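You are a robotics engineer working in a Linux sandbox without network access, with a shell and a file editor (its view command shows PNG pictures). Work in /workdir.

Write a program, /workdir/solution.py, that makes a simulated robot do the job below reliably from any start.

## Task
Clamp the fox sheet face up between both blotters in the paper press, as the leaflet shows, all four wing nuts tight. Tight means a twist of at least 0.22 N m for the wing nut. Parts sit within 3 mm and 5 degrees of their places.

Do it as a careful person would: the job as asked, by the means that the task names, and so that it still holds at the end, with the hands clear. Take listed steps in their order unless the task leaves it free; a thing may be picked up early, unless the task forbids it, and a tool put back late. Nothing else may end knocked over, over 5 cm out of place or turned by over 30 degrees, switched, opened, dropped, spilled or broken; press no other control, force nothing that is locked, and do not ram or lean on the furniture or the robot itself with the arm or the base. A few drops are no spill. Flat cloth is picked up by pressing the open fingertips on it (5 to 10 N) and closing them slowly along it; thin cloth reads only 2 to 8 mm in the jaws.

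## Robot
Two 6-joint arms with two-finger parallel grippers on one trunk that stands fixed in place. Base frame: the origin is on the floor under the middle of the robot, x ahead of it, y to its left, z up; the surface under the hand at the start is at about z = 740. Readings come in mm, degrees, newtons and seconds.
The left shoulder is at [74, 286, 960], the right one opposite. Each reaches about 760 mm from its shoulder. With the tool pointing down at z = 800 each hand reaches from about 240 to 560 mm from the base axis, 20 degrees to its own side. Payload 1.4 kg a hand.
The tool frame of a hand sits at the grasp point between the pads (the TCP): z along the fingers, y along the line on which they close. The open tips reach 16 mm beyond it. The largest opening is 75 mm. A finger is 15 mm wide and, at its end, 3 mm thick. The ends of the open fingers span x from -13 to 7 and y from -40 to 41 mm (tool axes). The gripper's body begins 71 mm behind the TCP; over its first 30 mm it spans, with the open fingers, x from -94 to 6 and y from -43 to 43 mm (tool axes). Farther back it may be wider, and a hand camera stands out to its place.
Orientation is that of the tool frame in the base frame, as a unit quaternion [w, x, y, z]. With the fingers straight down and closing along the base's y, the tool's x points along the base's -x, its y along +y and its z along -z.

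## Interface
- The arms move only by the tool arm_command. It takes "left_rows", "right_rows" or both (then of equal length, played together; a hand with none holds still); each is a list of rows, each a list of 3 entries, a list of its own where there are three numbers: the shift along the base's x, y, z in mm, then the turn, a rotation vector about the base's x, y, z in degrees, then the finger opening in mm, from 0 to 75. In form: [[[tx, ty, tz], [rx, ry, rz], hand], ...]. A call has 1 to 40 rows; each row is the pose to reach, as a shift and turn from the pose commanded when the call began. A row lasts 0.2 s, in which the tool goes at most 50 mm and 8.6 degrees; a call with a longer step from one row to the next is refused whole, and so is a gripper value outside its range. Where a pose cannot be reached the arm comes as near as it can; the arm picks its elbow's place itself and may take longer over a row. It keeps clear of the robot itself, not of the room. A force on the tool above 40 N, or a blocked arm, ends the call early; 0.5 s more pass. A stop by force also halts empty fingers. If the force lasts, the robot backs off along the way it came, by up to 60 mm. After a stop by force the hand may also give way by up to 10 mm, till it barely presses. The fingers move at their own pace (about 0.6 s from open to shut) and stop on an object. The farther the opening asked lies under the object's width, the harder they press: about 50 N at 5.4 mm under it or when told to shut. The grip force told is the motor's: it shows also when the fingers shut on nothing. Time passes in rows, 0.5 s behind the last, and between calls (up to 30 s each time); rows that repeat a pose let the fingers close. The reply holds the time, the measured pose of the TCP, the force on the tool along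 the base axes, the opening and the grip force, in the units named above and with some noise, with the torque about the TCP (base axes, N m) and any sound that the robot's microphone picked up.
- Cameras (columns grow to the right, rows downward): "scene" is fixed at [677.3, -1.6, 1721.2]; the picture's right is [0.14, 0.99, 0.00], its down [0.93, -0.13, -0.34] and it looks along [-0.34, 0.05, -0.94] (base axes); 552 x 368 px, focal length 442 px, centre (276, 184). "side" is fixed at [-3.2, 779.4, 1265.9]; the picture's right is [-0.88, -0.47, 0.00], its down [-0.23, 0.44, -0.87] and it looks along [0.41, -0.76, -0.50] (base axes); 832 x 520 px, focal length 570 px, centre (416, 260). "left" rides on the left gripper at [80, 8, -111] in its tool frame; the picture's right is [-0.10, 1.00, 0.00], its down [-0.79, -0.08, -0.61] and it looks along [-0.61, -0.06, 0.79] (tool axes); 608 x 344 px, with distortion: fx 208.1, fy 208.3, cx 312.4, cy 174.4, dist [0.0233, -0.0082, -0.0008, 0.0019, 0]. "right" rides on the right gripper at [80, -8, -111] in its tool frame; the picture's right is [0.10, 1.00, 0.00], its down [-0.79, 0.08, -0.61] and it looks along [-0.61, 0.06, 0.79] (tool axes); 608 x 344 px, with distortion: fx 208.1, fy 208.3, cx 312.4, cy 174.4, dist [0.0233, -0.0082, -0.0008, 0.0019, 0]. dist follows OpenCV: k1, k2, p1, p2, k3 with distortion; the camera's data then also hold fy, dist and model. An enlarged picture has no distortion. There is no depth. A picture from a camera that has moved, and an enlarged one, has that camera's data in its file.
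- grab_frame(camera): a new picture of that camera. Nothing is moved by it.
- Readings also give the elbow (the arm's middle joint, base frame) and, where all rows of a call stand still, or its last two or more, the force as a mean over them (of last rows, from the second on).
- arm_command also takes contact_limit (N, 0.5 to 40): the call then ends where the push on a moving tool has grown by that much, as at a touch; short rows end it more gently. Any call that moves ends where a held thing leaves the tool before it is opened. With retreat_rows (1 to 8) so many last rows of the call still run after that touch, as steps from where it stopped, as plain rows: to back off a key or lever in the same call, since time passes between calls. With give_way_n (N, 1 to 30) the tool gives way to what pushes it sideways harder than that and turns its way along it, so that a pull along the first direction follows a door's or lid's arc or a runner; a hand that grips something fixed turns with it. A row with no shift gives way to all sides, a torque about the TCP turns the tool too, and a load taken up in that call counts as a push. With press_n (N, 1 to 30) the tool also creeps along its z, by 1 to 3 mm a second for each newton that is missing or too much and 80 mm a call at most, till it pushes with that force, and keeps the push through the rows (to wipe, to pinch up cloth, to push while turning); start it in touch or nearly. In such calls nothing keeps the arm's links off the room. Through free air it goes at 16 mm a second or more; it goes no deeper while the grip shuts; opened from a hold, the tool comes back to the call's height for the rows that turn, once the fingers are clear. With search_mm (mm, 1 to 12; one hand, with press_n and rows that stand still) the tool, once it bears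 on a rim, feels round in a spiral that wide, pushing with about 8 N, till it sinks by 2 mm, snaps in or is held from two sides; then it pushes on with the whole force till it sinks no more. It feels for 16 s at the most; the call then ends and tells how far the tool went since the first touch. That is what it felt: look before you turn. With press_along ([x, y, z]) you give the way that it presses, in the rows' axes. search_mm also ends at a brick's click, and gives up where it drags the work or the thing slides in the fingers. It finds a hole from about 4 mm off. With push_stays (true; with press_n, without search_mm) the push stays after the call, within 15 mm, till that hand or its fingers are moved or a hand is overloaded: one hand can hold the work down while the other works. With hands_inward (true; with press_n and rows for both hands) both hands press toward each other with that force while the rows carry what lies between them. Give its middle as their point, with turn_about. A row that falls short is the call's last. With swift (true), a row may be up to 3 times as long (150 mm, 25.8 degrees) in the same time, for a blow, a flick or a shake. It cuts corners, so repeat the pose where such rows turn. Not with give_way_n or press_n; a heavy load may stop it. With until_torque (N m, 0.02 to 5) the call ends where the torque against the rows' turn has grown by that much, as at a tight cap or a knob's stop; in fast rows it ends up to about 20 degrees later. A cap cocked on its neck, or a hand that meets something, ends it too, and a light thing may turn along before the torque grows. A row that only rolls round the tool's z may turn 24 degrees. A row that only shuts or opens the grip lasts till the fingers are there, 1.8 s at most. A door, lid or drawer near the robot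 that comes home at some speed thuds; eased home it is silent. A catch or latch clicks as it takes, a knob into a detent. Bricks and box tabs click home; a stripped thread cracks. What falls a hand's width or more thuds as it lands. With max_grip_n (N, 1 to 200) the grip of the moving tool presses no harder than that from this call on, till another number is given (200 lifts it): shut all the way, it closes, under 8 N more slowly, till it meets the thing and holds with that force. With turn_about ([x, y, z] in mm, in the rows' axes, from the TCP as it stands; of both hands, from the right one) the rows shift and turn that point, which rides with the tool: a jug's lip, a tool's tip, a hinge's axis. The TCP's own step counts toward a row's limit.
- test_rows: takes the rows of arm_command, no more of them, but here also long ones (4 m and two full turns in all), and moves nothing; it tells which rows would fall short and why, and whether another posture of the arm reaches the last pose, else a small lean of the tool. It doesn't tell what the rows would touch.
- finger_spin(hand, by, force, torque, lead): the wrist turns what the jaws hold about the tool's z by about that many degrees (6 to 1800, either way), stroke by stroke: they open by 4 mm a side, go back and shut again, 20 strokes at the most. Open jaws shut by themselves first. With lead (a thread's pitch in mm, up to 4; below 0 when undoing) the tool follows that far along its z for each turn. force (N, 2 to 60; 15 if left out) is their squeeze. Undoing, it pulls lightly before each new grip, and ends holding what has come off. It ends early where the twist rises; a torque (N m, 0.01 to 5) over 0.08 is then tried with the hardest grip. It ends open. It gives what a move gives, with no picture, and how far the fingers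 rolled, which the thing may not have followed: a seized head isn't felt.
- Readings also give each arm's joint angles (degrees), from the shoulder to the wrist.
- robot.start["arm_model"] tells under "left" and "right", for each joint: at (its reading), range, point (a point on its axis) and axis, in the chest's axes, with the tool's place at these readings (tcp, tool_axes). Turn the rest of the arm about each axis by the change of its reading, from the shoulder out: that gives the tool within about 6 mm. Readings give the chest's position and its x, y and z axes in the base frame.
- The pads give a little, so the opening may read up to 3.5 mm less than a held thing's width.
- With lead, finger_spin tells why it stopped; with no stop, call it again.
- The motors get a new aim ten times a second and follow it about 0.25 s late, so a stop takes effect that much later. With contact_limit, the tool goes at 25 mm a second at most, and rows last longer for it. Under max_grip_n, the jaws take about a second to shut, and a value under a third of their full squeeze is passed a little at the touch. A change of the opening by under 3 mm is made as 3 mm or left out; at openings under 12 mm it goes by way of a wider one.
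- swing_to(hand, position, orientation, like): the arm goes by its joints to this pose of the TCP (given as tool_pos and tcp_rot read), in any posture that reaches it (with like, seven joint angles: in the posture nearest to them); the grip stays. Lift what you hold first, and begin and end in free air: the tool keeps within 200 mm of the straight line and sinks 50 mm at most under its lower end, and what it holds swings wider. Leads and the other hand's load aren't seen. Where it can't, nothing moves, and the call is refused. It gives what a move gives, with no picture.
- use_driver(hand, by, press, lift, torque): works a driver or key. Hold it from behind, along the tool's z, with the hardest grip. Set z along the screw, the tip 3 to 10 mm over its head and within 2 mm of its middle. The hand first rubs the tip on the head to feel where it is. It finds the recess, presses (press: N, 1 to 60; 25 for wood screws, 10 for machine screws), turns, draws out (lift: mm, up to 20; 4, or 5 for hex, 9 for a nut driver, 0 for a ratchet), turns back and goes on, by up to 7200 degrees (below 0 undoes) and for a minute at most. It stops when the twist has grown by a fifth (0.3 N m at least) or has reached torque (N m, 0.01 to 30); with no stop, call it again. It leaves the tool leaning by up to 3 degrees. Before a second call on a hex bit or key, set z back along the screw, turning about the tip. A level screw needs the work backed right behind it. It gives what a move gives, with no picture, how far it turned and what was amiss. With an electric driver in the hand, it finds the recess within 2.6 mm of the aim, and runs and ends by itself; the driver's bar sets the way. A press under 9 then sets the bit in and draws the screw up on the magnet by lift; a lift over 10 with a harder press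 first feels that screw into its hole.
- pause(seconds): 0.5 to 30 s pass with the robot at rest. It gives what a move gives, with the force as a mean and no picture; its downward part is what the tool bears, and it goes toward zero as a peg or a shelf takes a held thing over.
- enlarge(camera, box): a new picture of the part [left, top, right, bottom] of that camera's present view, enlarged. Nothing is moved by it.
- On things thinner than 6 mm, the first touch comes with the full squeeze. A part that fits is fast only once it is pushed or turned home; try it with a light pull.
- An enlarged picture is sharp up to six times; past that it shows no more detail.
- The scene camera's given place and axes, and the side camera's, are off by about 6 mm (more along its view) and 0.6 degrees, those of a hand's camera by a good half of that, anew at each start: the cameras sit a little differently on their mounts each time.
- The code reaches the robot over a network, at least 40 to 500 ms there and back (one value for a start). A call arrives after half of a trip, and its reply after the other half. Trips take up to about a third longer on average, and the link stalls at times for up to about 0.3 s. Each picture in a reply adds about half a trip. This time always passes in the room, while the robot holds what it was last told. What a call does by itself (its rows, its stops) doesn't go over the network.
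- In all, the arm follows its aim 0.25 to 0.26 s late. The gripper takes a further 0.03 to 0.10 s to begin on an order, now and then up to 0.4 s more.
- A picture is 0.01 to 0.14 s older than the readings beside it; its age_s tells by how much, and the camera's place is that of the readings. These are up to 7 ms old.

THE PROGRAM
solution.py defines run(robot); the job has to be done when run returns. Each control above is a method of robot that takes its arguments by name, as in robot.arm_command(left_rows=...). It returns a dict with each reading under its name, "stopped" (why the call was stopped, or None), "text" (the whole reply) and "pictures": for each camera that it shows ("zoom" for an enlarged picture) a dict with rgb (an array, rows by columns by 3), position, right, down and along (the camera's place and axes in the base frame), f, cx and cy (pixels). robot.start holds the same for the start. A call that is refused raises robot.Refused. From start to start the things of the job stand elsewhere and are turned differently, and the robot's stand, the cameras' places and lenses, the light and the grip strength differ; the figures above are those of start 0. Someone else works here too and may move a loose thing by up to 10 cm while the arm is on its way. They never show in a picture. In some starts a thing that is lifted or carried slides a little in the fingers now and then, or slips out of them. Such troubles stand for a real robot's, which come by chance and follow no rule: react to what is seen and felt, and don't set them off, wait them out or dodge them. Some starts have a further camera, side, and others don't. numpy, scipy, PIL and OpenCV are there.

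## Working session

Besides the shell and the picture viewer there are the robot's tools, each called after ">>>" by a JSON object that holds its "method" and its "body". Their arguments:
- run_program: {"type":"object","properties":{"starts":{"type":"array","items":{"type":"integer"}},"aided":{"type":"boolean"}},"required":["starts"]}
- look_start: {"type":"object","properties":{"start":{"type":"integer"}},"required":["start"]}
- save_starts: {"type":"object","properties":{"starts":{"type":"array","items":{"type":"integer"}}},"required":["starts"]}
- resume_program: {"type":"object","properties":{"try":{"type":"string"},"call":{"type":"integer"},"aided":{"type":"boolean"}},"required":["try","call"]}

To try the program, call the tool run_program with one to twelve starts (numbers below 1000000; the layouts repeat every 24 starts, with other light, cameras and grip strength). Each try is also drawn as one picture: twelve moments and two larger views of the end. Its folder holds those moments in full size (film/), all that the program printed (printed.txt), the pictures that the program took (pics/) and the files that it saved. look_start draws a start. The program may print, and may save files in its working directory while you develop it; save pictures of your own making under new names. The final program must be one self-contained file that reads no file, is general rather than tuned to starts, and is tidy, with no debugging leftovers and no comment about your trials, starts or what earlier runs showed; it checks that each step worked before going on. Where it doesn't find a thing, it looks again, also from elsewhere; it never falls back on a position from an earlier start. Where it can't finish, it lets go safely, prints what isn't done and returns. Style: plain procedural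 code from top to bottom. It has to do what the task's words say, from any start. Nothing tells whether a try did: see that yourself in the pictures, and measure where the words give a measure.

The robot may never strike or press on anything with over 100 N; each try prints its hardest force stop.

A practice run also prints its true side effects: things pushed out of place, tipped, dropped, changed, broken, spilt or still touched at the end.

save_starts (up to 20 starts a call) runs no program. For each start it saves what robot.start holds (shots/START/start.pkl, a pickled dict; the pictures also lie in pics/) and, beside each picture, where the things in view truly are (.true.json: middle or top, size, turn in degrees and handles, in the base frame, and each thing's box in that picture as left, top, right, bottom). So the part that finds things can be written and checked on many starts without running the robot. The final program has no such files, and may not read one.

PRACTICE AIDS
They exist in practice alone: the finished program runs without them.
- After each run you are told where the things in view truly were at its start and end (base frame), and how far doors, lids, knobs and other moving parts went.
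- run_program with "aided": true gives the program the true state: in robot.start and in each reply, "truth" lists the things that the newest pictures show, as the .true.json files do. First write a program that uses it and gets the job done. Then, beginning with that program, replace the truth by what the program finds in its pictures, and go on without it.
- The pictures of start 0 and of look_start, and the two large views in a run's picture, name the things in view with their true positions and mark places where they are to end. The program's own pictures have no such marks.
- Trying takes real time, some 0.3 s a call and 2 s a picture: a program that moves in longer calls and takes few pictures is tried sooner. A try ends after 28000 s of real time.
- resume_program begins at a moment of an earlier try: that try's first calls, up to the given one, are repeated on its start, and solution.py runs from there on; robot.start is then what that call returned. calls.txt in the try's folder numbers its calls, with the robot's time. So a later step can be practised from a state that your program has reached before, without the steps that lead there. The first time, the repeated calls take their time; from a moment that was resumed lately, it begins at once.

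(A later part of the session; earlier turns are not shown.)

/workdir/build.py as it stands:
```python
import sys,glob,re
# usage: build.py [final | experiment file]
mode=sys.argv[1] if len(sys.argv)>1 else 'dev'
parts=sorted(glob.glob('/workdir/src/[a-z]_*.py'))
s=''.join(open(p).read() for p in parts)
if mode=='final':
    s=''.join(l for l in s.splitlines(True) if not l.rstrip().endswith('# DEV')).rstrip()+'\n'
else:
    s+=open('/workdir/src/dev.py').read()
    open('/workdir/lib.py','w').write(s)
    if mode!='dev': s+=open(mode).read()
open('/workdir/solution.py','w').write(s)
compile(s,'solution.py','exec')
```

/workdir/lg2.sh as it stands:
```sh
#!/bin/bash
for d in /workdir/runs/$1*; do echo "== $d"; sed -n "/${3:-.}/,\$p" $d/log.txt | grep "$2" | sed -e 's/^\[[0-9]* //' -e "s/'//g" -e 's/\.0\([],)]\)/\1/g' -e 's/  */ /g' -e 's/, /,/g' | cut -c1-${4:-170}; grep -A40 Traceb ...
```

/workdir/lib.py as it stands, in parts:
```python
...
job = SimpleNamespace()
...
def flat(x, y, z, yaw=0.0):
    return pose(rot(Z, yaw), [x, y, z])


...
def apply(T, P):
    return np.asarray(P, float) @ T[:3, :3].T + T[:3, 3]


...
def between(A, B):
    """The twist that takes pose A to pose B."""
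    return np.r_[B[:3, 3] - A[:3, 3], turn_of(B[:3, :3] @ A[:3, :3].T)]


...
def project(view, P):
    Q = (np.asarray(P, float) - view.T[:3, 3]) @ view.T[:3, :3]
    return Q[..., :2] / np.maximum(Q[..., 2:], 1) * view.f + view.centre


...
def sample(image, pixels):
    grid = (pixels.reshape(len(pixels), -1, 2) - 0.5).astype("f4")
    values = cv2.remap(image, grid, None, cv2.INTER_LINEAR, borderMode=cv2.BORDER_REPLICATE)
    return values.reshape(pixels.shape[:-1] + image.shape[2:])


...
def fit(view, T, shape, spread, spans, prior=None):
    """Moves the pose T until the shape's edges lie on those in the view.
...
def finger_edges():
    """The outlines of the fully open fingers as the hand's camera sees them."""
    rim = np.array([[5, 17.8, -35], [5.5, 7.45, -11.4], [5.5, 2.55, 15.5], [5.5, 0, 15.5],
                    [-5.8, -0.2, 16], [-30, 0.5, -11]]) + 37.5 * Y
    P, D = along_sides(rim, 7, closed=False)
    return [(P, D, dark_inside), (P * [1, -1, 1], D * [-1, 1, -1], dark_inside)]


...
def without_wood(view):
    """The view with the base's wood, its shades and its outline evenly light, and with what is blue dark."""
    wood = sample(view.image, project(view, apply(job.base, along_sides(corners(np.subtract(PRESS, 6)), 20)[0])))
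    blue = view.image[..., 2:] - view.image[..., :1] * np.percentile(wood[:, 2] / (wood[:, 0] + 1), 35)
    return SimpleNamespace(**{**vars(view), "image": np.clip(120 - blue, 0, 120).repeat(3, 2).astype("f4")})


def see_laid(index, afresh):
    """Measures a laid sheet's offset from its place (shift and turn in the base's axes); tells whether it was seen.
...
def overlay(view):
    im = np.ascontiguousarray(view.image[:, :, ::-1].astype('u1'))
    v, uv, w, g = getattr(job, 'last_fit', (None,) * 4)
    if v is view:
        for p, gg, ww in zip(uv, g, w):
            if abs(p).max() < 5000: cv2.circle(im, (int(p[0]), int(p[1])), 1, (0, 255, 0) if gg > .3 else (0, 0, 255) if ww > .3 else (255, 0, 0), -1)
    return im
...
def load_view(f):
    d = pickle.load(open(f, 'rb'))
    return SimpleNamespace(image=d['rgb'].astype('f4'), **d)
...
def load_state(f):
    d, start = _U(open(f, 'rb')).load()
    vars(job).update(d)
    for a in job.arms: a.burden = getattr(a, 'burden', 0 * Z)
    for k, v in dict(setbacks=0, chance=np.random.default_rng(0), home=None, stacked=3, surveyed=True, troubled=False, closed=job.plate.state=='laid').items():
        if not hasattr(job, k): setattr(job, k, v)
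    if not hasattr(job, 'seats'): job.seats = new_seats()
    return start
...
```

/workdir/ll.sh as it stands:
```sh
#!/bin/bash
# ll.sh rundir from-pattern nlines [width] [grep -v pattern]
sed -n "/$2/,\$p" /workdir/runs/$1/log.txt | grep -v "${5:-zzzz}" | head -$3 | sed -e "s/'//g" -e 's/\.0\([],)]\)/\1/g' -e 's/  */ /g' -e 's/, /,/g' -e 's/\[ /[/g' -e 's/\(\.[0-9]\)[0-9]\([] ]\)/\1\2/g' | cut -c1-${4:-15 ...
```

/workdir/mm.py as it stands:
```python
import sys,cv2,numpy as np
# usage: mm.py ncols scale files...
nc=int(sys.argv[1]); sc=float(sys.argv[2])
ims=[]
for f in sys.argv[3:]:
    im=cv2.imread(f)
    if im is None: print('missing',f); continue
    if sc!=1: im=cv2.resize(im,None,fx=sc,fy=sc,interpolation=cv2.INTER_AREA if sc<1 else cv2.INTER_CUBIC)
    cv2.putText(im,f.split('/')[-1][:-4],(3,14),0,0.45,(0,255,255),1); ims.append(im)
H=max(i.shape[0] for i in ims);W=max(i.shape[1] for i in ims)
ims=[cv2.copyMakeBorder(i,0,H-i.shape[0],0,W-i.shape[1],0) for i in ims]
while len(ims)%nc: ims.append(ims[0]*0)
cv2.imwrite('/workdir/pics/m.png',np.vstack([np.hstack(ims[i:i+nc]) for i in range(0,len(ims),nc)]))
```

View /workdir/pics/m.png

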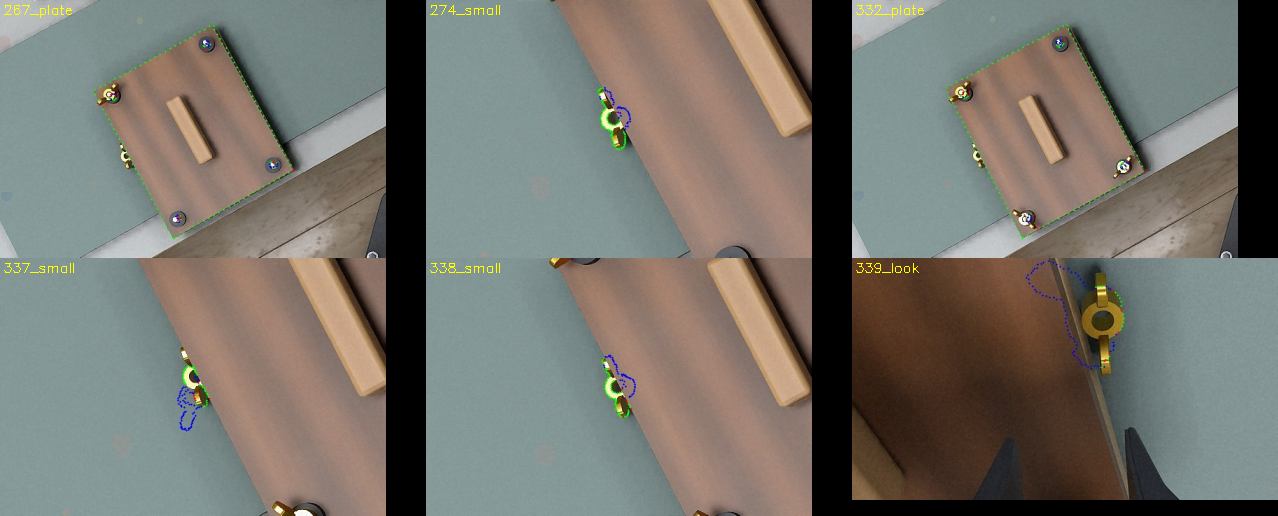

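```bash
cd /workdir && ./lg2.sh 047_start51 'TROUBLE\|MOVE\|NUT \|WASHER \|TOW\|PLAN\|thud\|left the\|snapshot [a-s]' 'snapshot sheets' 170 | head -50;  ./ll.sh 047_start51 'snapshot sheets' 50 170 'regain\|_plate\|_inhand'
```

```text
== /workdir/runs/047_start51
#792] snapshot sheets
#792] PLAN left [ 0.5 0. -0.87]
#914] TROUBLE lay_plate Trouble(the plate does not go on the studs)
#946] PLAN left [ 0.5 0. -0.87]
#1071] TROUBLE lay_plate Trouble(the plate does not go on the studs)
#1102] PLAN left [ 0.57 0. -0.82]
#1109] >> arm_command stopped in row 11 (left hand): the held thing left the tool; the commanded pose is now the measured one
#1109] TROUBLE lay_plate Trouble(the arm was stopped: stopped in row 11 (left hand): the held thing left the tool; the commanded pose is now the measured one)
#1134] PLAN left [ 0.5 0. -0.87]
#1212] snapshot plate
#1238] WASHER left [370.5 185.34 752.03] 340 11 2 -30.07
#1262] WASHER left [368.71 519.79 751.98] 40 11 1 -11.20
#1314] MOVE left [360.21 270.49 749.36] 31.72 180 11 -22 [397.94 403.19 767.7 ]
#1357] TOW left 1 [-120. 105. 0.] [-122.95 101.11 0. 0. 0. -2.27] 12.00
#1376] WASHER left [394.85 398.59 752.25] 40 11 0 3.29
#1399] WASHER left [520.44 538.18 751.95] 20 22 3 -14.89
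#1425] NUT left [419.98 -11.89 747.9 ] 180 0
#1511] snapshot down1
#1511] MOVE right [422.29 -81.66 755.52] 86.75 0 -13 44 [393.98 -2.33 769.33]
#1526] >> arm_command stopped in row 7 (right hand): the held thing left the tool; the commanded pose is now the measured one
#1526] TROUBLE put_nuts Trouble(the arm was stopped: stopped in row 7 (right hand): the held thing left the tool; the commanded pose is now the measured one)
#1547] MOVE right [421.05 -23.24 760.08] 118.15 0 -1 32 [395.39 -1.08 766.3 ]
#1564] MOVE left [395.77 -1.54 761.85] 124.04 0 -1 38 [387.09 419.71 765.72]
#1586] MOVE left [397.43 425.4 760.3 ] 119.73 0 -1 35 [387.46 419.85 766.39]
#1609] MOVE left [385.73 422.21 755.11] 90.12 0 -19 44 [385.31 419.06 769.74]
#1623] >> arm_command stopped in row 1 (left hand): the held thing left the tool; the commanded pose is now the measured one
#1623] TROUBLE put_nuts Trouble(the arm was stopped: stopped in row 1 (left hand): the held thing left the tool; the commanded pose is now the measured one)
#1651] NUT left [386.52 416.28 748.12] 0 1
#1735] TROUBLE put_nuts Trouble(a washer or a nut does not go on its stud)
#1762] NUT left [393.18 418.11 748.27] 0 3
#1774] >> arm_command heard: thud | stopped in row 6 (left hand): the held thing left the tool; the commanded pose is now the measured one
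#1774] TROUBLE put_nuts Trouble(the arm was stopped: stopped in row 6 (left hand): the held thing left the tool; the commanded pose is now the measured one)
#1795] MOVE right [ 445.15 -140.26 755.79] 84.42 180 35 -28 [395.3 4.61 770.59]
#1814] NUT left [394.18 4.78 749.3 ] 0 1
#1830] TROUBLE put_nuts Trouble(a stud is not where it was seen)
#1858] NUT left [393.74 419.11 748.3 ] 0 3
#1948] snapshot down2
#1948] MOVE right [ 420.88 -197.36 747.9 ] 0.40 0 5 5 [397.71 1.01 765.51]
#1970] NUT left [397.2 0.32 748.74] 0 2
#2040] snapshot down3
#2040] TROUBLE put_nuts Trouble(no hand can move a loose part to a better place)
#2057] TROUBLE put_nuts Trouble(no hand can move a loose part to a better place)
#2072] TROUBLE put_nuts Trouble(no hand can move a loose part to a better place)
#2087] TROUBLE put_nuts Trouble(no hand can move a loose part to a better place)
#2102] TROUBLE put_nuts Trouble(no hand can move a loose part to a better place)
#2117] TROUBLE put_nuts Trouble(no hand can move a loose part to a better place)
#2132] TROUBLE put_nuts Trouble(no hand can move a loose part to a better place)
#2147] TROUBLE put_nuts Trouble(no hand can move a loose part to a better place)
[856 #792] snapshot sheets
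[856 #792] plate room 10.50
[856 #792] PLAN left [0.5 0. -0.8]
[866 #798] gap 21.7 22.00
[880 #809] settle gave up [-1.2 0.3 -0.0 0.1 0.5 0.2]
[880 #810] hover [-2.9 -1.9 -0.0 0.1 0.5 0.6] [-0.0 0.0 -0.2 0.1 0.0 0.0]
[882 #813] hover [0.6 2.0 -0.6 0.4 -0. -0.3] [-0.1 0.1 -0.3 0.2 0.1 0.0]
[884 #816] hover [-0.4 -0.0 -1.1 -0.4 0.3 -1.2] [-0.1 0.1 -0.3 0.2 0.0 0.0]
[884 #817] hover [-0.5 -0.1 -1.2 -0.4 0.3 -1.1] [-0.1 0.1 -0.3 0.2 0.0 0.0]
[884 #818] TRUE [558,150] -90.0 [(plate,[2,1,52],1,1)]
[888 #819] lower 1.2 [1.2 -0.8 31.1 0.3 -0.6 1.1] [0.3 0.8 -0.2]
[892 #820] lower 0.0 [1.4 -1.0 29.9 0.2 -0.8 1.2] [-1.9 -0.1 3.2]
[892 #821] TRUE [558,150] -90.0 [(plate,[2,0,46],1,1)]
[898 #827] settle gave up [0.8 0.1 0.5 -0.2 -0.2 -0.1]
[898 #828] hover [1.3 -1.4 0.5 -0.2 -0.2 0.2 ] [-0.2 0.0 -0.1 0.1 0.0 0.1 ]
[901 #832] hover [-0.3 1.9 -0.6 -0.3 0.4 -0.1] [-0.2 0.0 -0.1 0.0 -0.0 0.1 ]
[902 #834] hover [-0.7 -2.1 -0.9 -0.9 0.5 -0.4] [-0.2 0.0 -0.1 0.0 -0.0 0.1 ]
[904 #836] hover [-0.3 -0.7 -0.0 -0.4 0.2 -0.4] [-0.2 0.0 -0.1 0.0 -0.0 0.1 ]
[904 #837] TRUE [558,150] -90.0 [(plate,[1,1,51],0,0)]
[907 #838] lower 3.1 [2.5 -0.0 33.0 0.3 -0.9 0.4] [-1.5 -0.3 -0.2]
[910 #839] lower 1.5 [4.6 0.3 31.4 0.6 -1.4 0.5 ] [-1. -0.6 0.5]
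[910 #840] TRUE [558,150] -90.0 [(plate,[5,-1,48],0,0)]
[915 #845] hover [1.4 2.2 0.6 -0.2 -0.0 0.1 ] [-0.1 0.0 -0.0 0.1 -0.0 0.1]
[919 #849] settle gave up [0.8 -0.4 0.4 -0.9 0.0 -0.3]
[919 #850] hover [0.4 -3.3 0.4 -0.9 0.0 0. ] [-0.1 0.0 -0.0 -0.1 -0.0 0.1]
[921 #853] hover [0.4 2.0 0.4 -0.1 0.2 -0.0] [-0.1 0.0 -0.0 0.0 0.0 0.1]
[923 #856] hover [-0.5 -3.1 0.7 -0.8 0.4 0.1] [-0.1 0.0 -0.0 -0.0 -0.0 0.1]
[923 #857] TRUE [558,150] -90.0 [(plate,[0,2,50],0,0)]
[927 #858] lower 2.6 [0.6 2.8 32.5 0.7 -0.8 -0.0] [0.4 -0.4 0.5]
[931 #859] lower 1.4 [3.8 2.5 31.3 0.6 -1.7 -0.2] [-1. -0.1 2.6]
[931 #860] TRUE [558,150] -90.0 [(plate,[4,2,48],0,0)]
[937 #866] settle gave up [-0.0 -1.1 -0.1 -0.4 0.1 -0.3]
[937 #867] hover [1.6 -2.3 -0.1 -0.4 0.1 0.0] [-0.1 -0.0 0.0 -0.1 -0.1 0.0]
[941 #871] settle gave up [-1.0 0.6 -1.5 0.2 0.7 0.4]
[941 #872] hover [-1.4 2.2 -1.6 0.2 0.7 0.0] [-0.1 -0.0 0.0 -0.2 -0.2 0.0]
[944 #876] hover [-0.4 -1.6 -1.0 -0.2 0.5 0.2] [-0.1 -0.0 0.0 -0.3 -0.0 0.0]
[946 #878] hover [0.0 2.2 -1.4 0.1 0.5 0.1] [-0.1 -0.0 0.0 -0.3 -0.0 0.0]
[946 #879] TRUE [558,150] -90.0 [(plate,[3,0,52],-1,1)]
[949 #880] lower 3.2 [4.1 -2.8 33.1 -0.4 -1.4 -0.0] [-1. -0.3 0.7]
[953 #881] lower 1.5 [6.3 -0.7 31.4 0.2 -2.0 0.1] [-2.2 0.6 0.9]
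[953 #882] TRUE [558,150] -90.0 [(plate,[7,-1,48],0,0)]
[960 #888] settle gave up [-0.7 0.4 -0.9 0.0 0.6 0.1]
[960 #889] hover [-0.2 -1.0 -0.9 0.0 0.6 0.5] [-0.0 0.0 -0.0 -0.1 -0.0 0.0]
[961 #891] hover [0.0 -0.0 -0.9 0.3 0.5 0.7 ] [-0.0 0.0 -0.0 -0.1 -0.0 0.0]
[961 #892] hover [-0. 0.0 -0.9 0.3 0.5 0.6] [-0.0 0.0 -0.0 -0.1 -0.0 0.0]
[961 #893] hover [-0.0 0.0 -0.9 0.3 0.5 0.7] [-0.0 0.0 -0.0 -0.1 -0.0 0.0]
[961 #894] TRUE [558,150] -90.0 [(plate,[1,1,52],-1,1)]
[966 #895] lower 3.3 [2.1 0.5 33.2 -0.5 -1.4 -0.6] [-0.3 -1.4 1.7]
[969 #896] lower 1.8 [4.7 2.2 31.7 0.3 -1.9 -0.5] [0.6 -1.2 1.4]
[969 #897] TRUE [558,150] -90.0 [(plate,[5,0,48],-1,0)]
```

```bash
cd /workdir && cat t25.py | head -20; python3 t25.py 047 | cut -c1-200 | head -50; python3 t25.py 046 | cut -c1-200 | head -40
```

```text
import glob,re,sys
for d in sorted(glob.glob('runs/%s*'%sys.argv[1])):
    try: s=open(d+'/log.txt').read()
    except: continue
    if 'plate room' not in s: continue
    s=s[s.index('plate room'):]
    s=s[:s.index('snapshot plate')] if 'snapshot plate' in s else s
    out=[]
    for l in s.split('\n'):
        if l.startswith('plate room'): out.append('room %.0f'%float(l.split()[2]))
        m=re.search(r'PLAN (\w)\w+ \[(.*)\]',l)
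        if m:
            v=[float(x) for x in m.group(2).split()]
            import math; out.append('%s lean %.0f'%(m.group(1),math.degrees(math.acos(-v[2]))))
        m=re.search(r'hover \[(.*?)\]',l)
        if m: v=[float(x) for x in m.group(1).split()]; out.append('h%.1f'%math.hypot(*v[:2]))
        m=re.search(r'(lower|seat) (\S+)',l)
        if m: out.append('%s%.0f'%(m.group(1)[0].upper(),float(m.group(2))))
        if 'TROUBLE' in l: out.append('TROUBLE')
        m=re.search(r'TRUE \[(.*?)\].*plate\', \[(.*?)\], (\S+),',l)
047/51  room 10 l lean 30 h3.5 h2.1 h0.5 h0.5 T[558.0,150.0|2.0,1.0,52.0] L1 L0 T[558.0,150.0|2.0,0.0,46.0] h2.0 h2.0 h2.2 h0.8 T[558.0,150.0|1.0,1.0,51.0] L3 L2 T[558.0,150.0|5.0,-1.0,48.0] h2.6 h3.4
047/56  room 12 l lean 24 h0.4 T[558.0,200.0|0.0,0.0,55.0] L-4 L-17 S0 T[558.0,200.0|1.0,0.0,18.0]
047/58  room 6 l lean 45 h2.7 h0.8 T[558.0,201.0|-2.0,0.0,60.0] L-4 L-11 S3 T[558.0,201.0|1.0,-1.0,18.0]
047/63  room 12 l lean 24 h2.5 h0.8 h0.2 h0.5 T[508.0,50.0|-2.0,0.0,54.0] L-2 L-3 T[508.0,50.0|-1.0,-1.0,48.0] h3.4 h0.8 T[508.0,50.0|-2.0,0.0,56.0] L-4 L-14 S1 T[508.0,50.0|0.0,0.0,18.0]
047/68  room 12 l lean 24 h2.3 h0.6 h0.6 h0.6 T[466.0,19.0|-2.0,0.0,57.0] L-2 L-3 T[466.0,19.0|-1.0,-1.0,48.0] h3.4 h0.6 T[466.0,19.0|-2.0,0.0,56.0] L-3 L-13 S-1 T[466.0,19.0|1.0,0.0,18.0]
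047/69  room 9 l lean 35 h2.5 h0.5 T[558.0,50.0|-2.0,1.0,54.0] L-1 L-11 S1 T[558.0,50.0|0.0,0.0,18.0]
046/49  room 15 l lean 11 h1.7 h0.3 L-0 L-2 L-4 L-5 T[508.0,200.0|2.0,-1.0,45.0] h1.1 h2.3 h1.3 h1.0 L-7 L-15 L-15 S1 T[508.0,200.0|1.0,0.0,18.0]
046/50  room 3 l lean 50 h1.8 h0.8 L2 L2 L1 L1 T[508.0,200.0|21.0,-3.0,48.0] h4.5 h6.2 h6.2 h5.3 L-10 L-10 S8 S7 S5 S5 h10.4 h6.9 h7.1 h7.3 L6 L1 L-0 L-20 S3 S2 T[524.0,199.0|1.0,1.0,18.0]
046/52  room 14 l lean 14 TROUBLE l lean 14 h0.2 L-4 L-16 L-16 S-0 T[508.0,150.0|0.0,-1.0,18.0]
046/55  room 13 l lean 20 h1.7 h0.2 L-5 L-14 L-14 S1 S1 T[508.0,100.0|0.0,0.0,18.0]
046/56  room 12 l lean 24 h0.8 L-1 L-2 L-5 L-26 S1 S-1 S-1 T[558.0,200.0|0.0,0.0,18.0]
046/57  room 13 l lean 20 h0.5 L-4 L-14 L-14 S-0 S-1 T[508.0,100.0|1.0,-1.0,18.0]
046/58  room 6 l lean 45 h2.6 h0.3 L-5 L-12 L-12 S2 T[558.0,200.0|1.0,1.0,18.0]
046/59  room 13 l lean 20 h1.6 h0.7 L-4 L-14 L-14 S0 S-0 T[458.0,0.0|1.0,-1.0,18.0]
046/61  room 16 l lean 11 h0.9 L-6 L-15 L-15 S-0 T[458.0,100.0|-1.0,-1.0,18.0]
046/63  room 12 l lean 24 h2.6 h0.5 L-6 L-15 L-15 S0 T[508.0,50.0|0.0,-1.0,18.0]
046/64  room 14 l lean 14 h3.3 h2.4 h2.1 h1.5 L-7 L-16 L-16 S5 S5 S5 S4 h2.1 h1.7 h0.7 L-6 L-18 L-18 S5 S5 S5 S4 h1.3 h0.9 h0.9 L-8 L-8 S5 S4 S4 S4 TROUBLE l lean 11 h0.7 L-7 L-17 L-17 S2 T[458.0,50.0
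046/65  room 13 l lean 20 h1.6 h0.8 L-1 L-3 L-20 L-20 S0 T[508.0,100.0|0.0,0.0,18.0]
```

```bash
cd /workdir && ./lg2.sh 047_start58 'TROUBLE\|MOVE\|NUT \|WASHER \|TOW\|PLAN\|thud\|left the\|snapshot [a-s]\|TRUE\|haul\|_press' 'snapshot plate' 190 | head -48
```

```text
== /workdir/runs/047_start58
#1463] snapshot plate
#1479] WASHER left [407.96 250.15 752.12] 0 22 2 -22.51
#1507] WASHER left [434.73 434.63 752.17] 20 11 1 -2.42
#1546] MOVE left [370.88 388.47 751.88] 26.50 180 11 -16 [410.06 446.49 765.86]
#1577] TOW left 1 [-140. 75. 0.] [-135.24 81.78 0. 0. 0. 3.85] 12.00
#1586] haul 3.05 [-1.76 0.94] [ 24.1 -12.07 2.08 -1.77 -5.48 -0.82] [ 6.5 -3.6 0.1]
#1587] haul 19.16 [-3.93 2.03] [11.31 -8.3 5.01 -1.23 -2.93 -0.42] [ 4.6 -3.4 2.6]
#1588] haul 32.02 [-4.95 2.78] [15.55 -7.24 6.49 -1.3 -3.49 -0.53] [ 6.7 -4.4 2.4]
#1589] haul 50.46 [-6.35 3.43] [10.79 -4.33 8.18 -0.92 -2.72 -0.6 ] [ 6.3 -5.5 3.7]
#1590] haul 65.75 [-7.32 3.82] [13.88 -5.21 9.79 -0.61 -3.24 -0.55] [ 8.3 -6.3 4.8]
#1591] haul 86.15 [-8.57 4.29] [ 9.45 -2.68 11.32 -0.43 -2.78 -0.12] [ 7.4 -6.1 6.4]
#1592] haul 128.08 [-9.42 4.53] [-11.7 3.46 8.89 0.67 1.91 0.54] [ 6.3 -4.6 9. ]
#1593] haul 196.35 [-8.37 4.22] [-41.2 4.16 -4.38 1.22 8.99 0.8 ] [ 4.1 -1.3 -0.6]
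#1599] 619_press [ 7.61 12.76 0. -0. -0. 4.71] 0.56
#1600] TRUE [375,306] -77.00 [(otter,[1,-1,-5],1,9),(otter,[3,-1,-2],1,9),(plate,[-1,-1,18],0,9)]
#1600] WASHER left [409.44 445.03 752.21] 100 11 0 15.28
#1603] TROUBLE put_washers Trouble(a part is not where it was seen)
#1628] WASHER left [409.33 445.21 752.2 ] 100 11 3 74.96
#1631] TROUBLE put_washers Trouble(a part is not where it was seen)
#1656] WASHER left [409.32 445.2 752.17] 100 0 0 115.28
#1714] MOVE left [368.77 498.35 751.92] 25.13 180 23 -1 [411.01 162.9 766.96]
#1733] WASHER left [412.48 161.7 753.48] 0 11 3 -5.04
#1766] TRUE [379,306] -77.00 [(otter,[0,-1,-5],1,2),(otter,[2,-1,-2],1,2),(plate,[0,-1,18],0,2),(asher,[-113,51,12],-82,2),(asher,[-79,-95,13],-63,2),(asher,[78,95,17],-12,2),(asher,[111,-51
#1766] NUT left [428.75 -13.4 747.9 ] 0 0
#1842] snapshot down1
#1842] MOVE left [437.06 55.35 755.47] 87.02 180 41 -28 [407.87 158.9 770.72]
#1855] TROUBLE put_nuts Trouble(the fingers did not close on the part as they should)
#1875] MOVE left [425.63 59.75 755.75] 84.14 0 -7 44 [425.04 162.79 768.78]
#1878] MOVE left [421.15 60.95 762.06] 118.57 0 -7 26 [426.67 164.66 767.14]
#1896] MOVE right [429.34 -75.05 747.94] 1.17 0 11 11 [409.73 2.69 765.99]
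#1919] NUT left [410.73 3.22 748.57] 0 2
#1952] TROUBLE put_nuts Trouble(a stud is not where it was seen)
#1978] NUT left [402.18 466.28 747.98] 0 2
#2068] TROUBLE put_nuts Trouble(a washer or a nut does not go on its stud)
#2095] NUT left [489.36 182.71 747.89] 180 1
#2116] TROUBLE put_nuts Trouble(a stud is not where it was seen)
#2143] NUT left [491.75 182.23 747.91] 180 3
#2158] TROUBLE put_nuts Trouble(a stud is not where it was seen)
#2185] NUT left [488.3 184.35 747.86] 180 3
#2275] snapshot down2
#2275] MOVE right [ 429.73 -136.71 748.05] 1.27 0 5 5 [410.41 3.34 765.63]
#2294] NUT left [410.74 5.63 748.75] 0 2
#2325] TROUBLE put_nuts Trouble(the part is no longer in the hand as it was)
#2351] NUT left [491.61 183.85 747.87] 180 1
#2378] TROUBLE put_nuts Trouble(the part is no longer in the hand as it was)
#2404] NUT left [489.37 184.32 747.86] 180 2
#2439] TROUBLE put_nuts Trouble(a stud is not where it was seen)
```

```bash
cd /workdir && ./lg2.sh 047_start53 'TROUBLE\|_cal\|tips\|cal ' '.' 230 | head -44
```

```text
== /workdir/runs/047_start53
#27] 013_cal 0.99
#27] tips [-2.15 -2.5 2.45 -0.01 -0.23 0.03] 0.99
#27] cal left 1 1 [ 0.64 -0.09 -0.38 -0.94 0.94 3.75 -0. -0. -0.01 -0.01 0. -0. -1. -4.67 -0.43 2.13 2.16 -2.52 -0.05 0.04 -0.16] rms 0.43
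#31] 014_cal 1.00
#31] tips [-2.02 -2.45 2.49 0.01 -0.27 0.05] 1.00
#35] 015_cal 1.00
#35] tips [-2.05 -2.48 2.54 0.04 -0.28 0.03] 1.00
#39] 016_cal 0.97
#39] tips [-2.05 -2.51 2.34 -0.05 -0.19 0.01] 0.97
#43] 017_cal 1.00
#43] tips [-2.08 -2.46 2.39 -0.01 -0.24 0.03] 1.00
#43] cal left 5 5 [-0.27 -0.64 0.29 -1.39 0.69 4.42 -0. 0.02 0.25 0.18 0.04 0. 2.36 3.64 0.8 1.52 1.86 -2.91 -0.09 0.32 -0.29] rms 0.67
#49] 018_cal 1.00
#49] tips [ 4.85 -0.87 -1.76 0.04 -0.06 -0.02] 0.49
#49] cal right 1 0 [ 0.48 0.1 -0.33 -2.1 -3.65 2.65 -0. 0. -0.01 -0.05 -0. -0. 1.53 6.78 -6.17 0.27 0.21 0.56 -0.04 -0.06 -0.1 ] rms 0.41
#53] 019_cal 0.98
#53] tips [ 2.11 0.07 0.35 0.03 -0.03 -0.05] 0.32
#57] 020_cal 0.97
#57] tips [ 2.63 0.49 2.13 0.08 -0.03 -0.01] 0.49
#61] 021_cal 0.97
#61] tips [ 4.52 -0.69 -0.92 0.07 -0.1 0.02] 0.49
#65] 022_cal 0.94
#65] tips [ 3.45 -0.03 0.81 0.01 -0.05 0.03] 0.48
#65] TROUBLE calibrate_arms Trouble("the right hands camera could not be calibrated")
#94] 035_cal 0.99
#94] tips [ 4.16 -0.42 -0.67 0.07 -0.08 -0.01] 0.52
#94] cal right 1 0 [ 0.48 0.11 -0.3 -2.12 -3.73 2.63 0. 0. -0.01 -0.04 -0. 0. 1.43 6.66 -6.68 0.25 0.2 0.59 -0.04 -0.06 -0.1 ] rms 0.41
#98] 036_cal 1.00
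#98] tips [ 5.44 -1.31 -3.01 0.09 -0.09 -0.09] 0.63
#102] 037_cal 0.97
#102] tips [ 3.67 -0.19 0.39 0.08 -0.05 -0.03] 0.50
#106] 038_cal 0.97
#106] tips [ 3.65 -0.16 0.67 0.06 -0.05 -0.02] 0.50
#110] 039_cal 0.94
#110] tips [ 3.5 -0.06 0.67 0.03 -0.05 0. ] 0.47
#110] TROUBLE calibrate_arms Trouble("the right hands camera could not be calibrated")
#139] 052_cal 1.00
#139] tips [ 4.66 -0.7 -1.49 0.06 -0.07 -0. ] 0.53
#139] cal right 1 0 [ 0.47 0.11 -0.3 -2.11 -3.71 2.56 0. 0. -0.01 -0.04 -0. 0. 1.45 6.86 -6.5 0.26 0.21 0.59 -0.04 -0.06 -0.1 ] rms 0.41
#143] 053_cal 0.99
#143] tips [ 4.43 -0.62 -1.18 0.07 -0.05 -0.06] 0.63
#147] 054_cal 0.98
#147] tips [ 3.63 -0.12 0.54 0.06 -0.06 -0.01] 0.50
```

```bash
cd /workdir && cat > t37.py <<'EOF'
from off import *
import glob
d='runs/047_start53'; load_state(d+'/state_cal.pkl')
arm=job.arms[1]
for f in sorted(glob.glob(d+'/dbg/0[12]*_cal.pkl'))[5:10]:
    v=load_view(f); v.T,v.screens=arm.mount,[]
    R=[fit(v,flat(x,y,0),finger_edges(),[6,6,6,.3,.3,.3],[16,10,6,3,2],np.eye(4)) for x,y in ((0,0),(0,4),(0,-4),(4,0),(-4,0))]
    print(f[-11:],[(between(np.eye(4),T)[:3].round(1).tolist(),round(s,2)) for T,s in R])
T,s=max(R,key=lambda r:r[1]); fit(v,T,finger_edges(),[6,6,6,.3,.3,.3],[2]); cv2.imwrite('pics/a.png',overlay(v))
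print(arm.errors)
EOF
python3 t37.py
```

```text
018_cal.pkl [([4.9, -0.9, -1.8], 0.49), ([0.6, 1.9, 6.1], 0.54), ([2.7, -5.6, 1.4], 0.53), ([8.2, -3.1, -8.0], 0.94), ([-2.2, 0.7, -2.3], 0.21)]
019_cal.pkl [([2.1, 0.1, 0.4], 0.32), ([2.4, 2.2, -1.4], 0.42), ([2.6, -5.9, 2.2], 0.35), ([3.6, -0.1, 1.0], 0.51), ([-2.6, 0.8, -2.2], 0.29)]
020_cal.pkl [([2.6, 0.5, 2.1], 0.49), ([1.7, 1.1, 3.8], 0.47), ([8.2, -3.1, -8.0], 0.94), ([8.2, -3.1, -8.0], 0.94), ([-0.5, 0.4, -0.7], 0.23)]
021_cal.pkl [([4.5, -0.7, -0.9], 0.49), ([0.7, 1.7, 6.0], 0.47), ([3.6, -5.2, -0.1], 0.37), ([4.5, -0.7, -1.0], 0.51), ([-1.9, 0.6, -1.9], 0.2)]
022_cal.pkl [([3.5, -0.0, 0.8], 0.48), ([1.3, 1.3, 4.6], 0.49), ([8.1, -3.0, -7.9], 0.96), ([8.1, -3.0, -7.9], 0.96), ([0.3, 0.6, 0.6], 0.23)]
[ 0.49  0.54 -1.89 -0.66 -3.97  2.28  0.   -0.   -0.01  0.22  0.12 -0.   -8.27  8.53 -4.12 -8.44  2.43  8.02 -0.32  0.11 -0.04]
```

```bash
cd /workdir && ./lg2.sh 047_start55 'TROUBLE\|PLAN\|thud\|left the\|snapshot [a-s]\|_held\|_sheet\|gap\|TRUE' 'snapshot cal' 170 | tail -32 | head -24; ./ll.sh 047_start69 'snapshot laid2' 200 200 'drag\|regain' | grep "TRUE\|rough\|sheets" | tail -12
```

```text
#114] TRUE [508,100] -90.00 [(otter,[3,-2,-5],-2,0)]
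#160] TROUBLE stack_sheets Refused(row 1 steps farther than a row can; nothing moved)
#208] TRUE [508,100] -90.00 [(otter,[-2,0,-5],-2,0)]
#264] TRUE [508,100] -90.00 [(otter,[-10,-3,-5],-2,0)]
#293] TRUE [508,100] -90.00 [(otter,[-4,-2,-5],-1,0)]
#357] TRUE [508,100] -90.00 [(otter,[-6,1,-5],-1,0)]
#361] 142_sheet [ 0.12 3.22 -0.09 0.25 -0.04 -0.01] 0.63
#366] gap 0.00 0.60
#367] PLAN right 36 [-0.21 -0.98 0. ]
#370] 143_held [ 0.86 14.37 -4.78 0.32 -0.06 -0.12] 0.37
#370] TROUBLE stack_sheets Trouble(the sheet is not in the hand as it was)
#395] PLAN right 36 [-0.21 -0.98 0. ]
#398] 156_held [ 0.88 -0.46 -0. -0.26 0.01 0.6 ] 0.35
#398] TROUBLE stack_sheets Trouble(the sheet is not in the hand as it was)
#423] PLAN right 36 [-0.21 -0.98 0. ]
#426] 169_held [ 2.59 13.12 -9.51 -0.59 -0.02 0.17] 0.38
#426] TROUBLE stack_sheets Trouble(the sheet is not in the hand as it was)
#451] PLAN right 36 [-0.21 -0.98 0. ]
#454] 182_held [ 1.5 13.91 -4.72 -0.34 -0.06 0.15] 0.40
#454] TROUBLE stack_sheets Trouble(the sheet is not in the hand as it was)
#479] PLAN right 36 [-0.21 -0.98 0. ]
#482] 195_held [-0.17 1.34 -0. -0.18 0.01 0.86] 0.38
#482] TROUBLE stack_sheets Trouble(the sheet is not in the hand as it was)
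#508] PLAN right 36 [-0.21 -0.98 0. ]
[600 #368] rough [3.5 -2.5 6. ]
[644 #393] TRUE [558,50] -90.0 [(otter,[0,0,-5],-1,0),(otter,[0,8,-2],4,0),(sheet,[1,1,-4],0,0)]
[644 #394] rough [1.5 5.4 4. ]
[704 #433] TRUE [558,50] -90.0 [(otter,[0,0,-5],-1,0),(otter,[2,-1,-2],2,0),(sheet,[1,1,-4],0,0)]
[704 #434] rough [3.5 -0.5 2. ]
[752 #462] TRUE [558,50] -90.0 [(otter,[0,0,-5],-1,0),(otter,[-2,3,-2],2,0),(sheet,[1,1,-4],0,0)]
[752 #463] rough [-0.4 1.4 2. ]
[785 #482] TRUE [558,50] -90.0 [(otter,[0,0,-5],-1,0),(otter,[2,-1,-2],0,0),(sheet,[1,1,-4],-1,0)]
[785 #483] rough [1.5 -0.5 -2. ]
[847 #528] TRUE [558,50] -90.0 [(otter,[0,0,-5],-1,0),(otter,[-5,2,-2],0,0),(sheet,[1,1,-4],-1,0)]
[847 #528] TROUBLE stack_sheets Trouble(a sheet could not be brought to its place)
[857 #550] rough [2.7 -1.6 0. ]
```

```bash
cd /workdir && ./ll.sh 047_start69 '#528. TROUBLE' 30 200 'small' | cut -c1-150 | head -14; D=runs/047_start69/dbg; ls $D | grep laid | tail -4; python3 mm.py 3 0.8 runs/047_start55/dbg/143_held.jpg runs/047_start55/dbg/156_held.jpg $(ls $D/*laid.jpg | tail -1)
```

```text
[847 #528] TROUBLE stack_sheets Trouble(a sheet could not be brought to its place)
[847 #528] snapshot trouble528
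[857 #536] 192_base [470. 324. 762.] 0.00
[857 #537] 193_base [538. 52. 762.] 0.97
[857 #539] 194_plate [470. 324. 762.] 0.94
[857 #550] rough [2.7 -1.6 0. ]
[857 #550] 203_laid 2 [-2.0 0.8 -0.5] 0.8 120
[857 #550] slide with left [-50. 17.] 0.0 [0.3 -0.1 -0.9] [-2.0 0.8 -0.5]
[875 #551] regain left False [0.0 0.1 0.2 0.0 -0.0 -0.0]
[883 #554] bear 0.0 [-1.2 0.1 3.4]
[885 #556] 204_laid 2 [2.7 0.6 -0.6] 0.6 67
[885 #556] slid -2.4/-1.6 [2.7 0.6 -0.6] -4.58
[890 #559] regain left False [-0.3 0.7 -0.5 0. 0.1 0.0]
[895 #561] TRUE [558,50] -90.0 [(otter,[0,0,-5],-1,0),(otter,[-5,2,-2],0,0),(sheet,[1,1,-4],-1,0)]
286_laid.jpg
286_laid.pkl
287_laid.jpg
287_laid.pkl
```

View /workdir/pics/m.png

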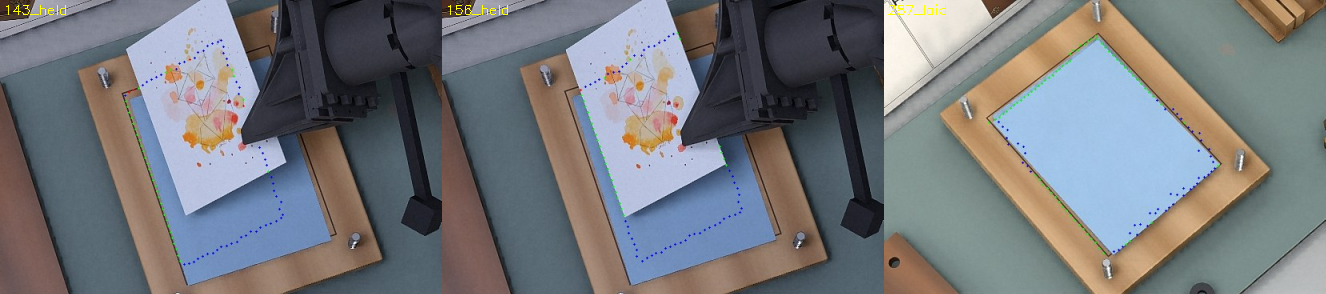

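```bash
cd /workdir && grep -B3 -A1 "287_laid" runs/047_start69/log.txt | cut -c1-200; grep -A3 "snapshot sheets" runs/047_start69/log.txt | cut -c1-200;  grep -B1 "snapshot sheets" runs/047_start69/log.txt | cut -c1-200; python3 build.py; cat > t38.py <<'EOF'
from off import *
import lib,sys
d='runs/047_start69'; load_state(d+'/state_sheets.pkl')
v=load_view(d+'/dbg/287_laid.pkl')
lib.scene_view=lambda *a: v
lib.log=print
lib.show=lambda n,v,*a: print(n,a)
print(job.sheets[0].offset, job.sheets[1].offset, job.base)
lib.see_laid(2,True)
level=job.base@flat(0,0,4.6)
g=np.stack(np.meshgrid(np.arange(-100,100,.25),np.arange(-80,80,.25)),-1)
P=apply(level,np.dstack([g,0*g[...,0]]))
im=sample(v.image,project(v,P)); w=sample(without_wood(v).image,project(v,P))
out=np.vstack([im,w])[:,:,::-1].astype('u1').copy()
for k in (0,640): cv2.rectangle(out,(400-332,k+320-248),(400+332,k+320+248),(0,0,255),1)
cv2.imwrite('pics/a.png',out)
EOF
python3 t38.py
```

```text
[1200 #769] regain left False [-0.19 -0.   -0.52  0.04  0.05 -0.01]
[1208 #771] TRUE [558.0, 50.0] -90.00 [('otter', [0.0, -1.0, -5.0], 0.0, 0), ('otter', [-4.0, 1.0, -2.0], 1.0, 0), ('sheet', [1.0, 1.0, -4.0], 0.0, 0)]
[1208 #772] rough [ 2.79 -1.6   0.  ]
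[1208 #772] 287_laid 2 [-1.36 -0.05  0.78] 0.79 120
[1208 #773] TRUE [558.0, 50.0] -90.00 [('otter', [0.0, -1.0, -5.0], 0.0, 0), ('otter', [-4.0, 1.0, -2.0], 1.0, 0), ('sheet', [1.0, 1.0, -4.0], 0.0, 0)]
[1208 #773] snapshot sheets
[1208 #773] plate room 9.25
[1208 #773] PLAN left [ 0.57  0.   -0.82]
[1212 #774] regain left False [ 0.36 -0.17 -0.32 -0.02 -0.08  0.04]
[1208 #773] TRUE [558.0, 50.0] -90.00 [('otter', [0.0, -1.0, -5.0], 0.0, 0), ('otter', [-4.0, 1.0, -2.0], 1.0, 0), ('sheet', [1.0, 1.0, -4.0], 0.0, 0)]
[1208 #773] snapshot sheets
[ 0.07 -0.66 -0.18] [ 0.6   0.55 -0.69] [[  1.    -0.     0.   537.21]
 [  0.     1.     0.    53.6 ]
 [  0.     0.     1.   770.5 ]
 [  0.     0.     0.     1.  ]]
rough [ 2.79 -1.6   0.  ]
laid (2, array([-1.36, -0.05,  0.78]), np.float64(0.7865189274664958), np.int64(120))
```

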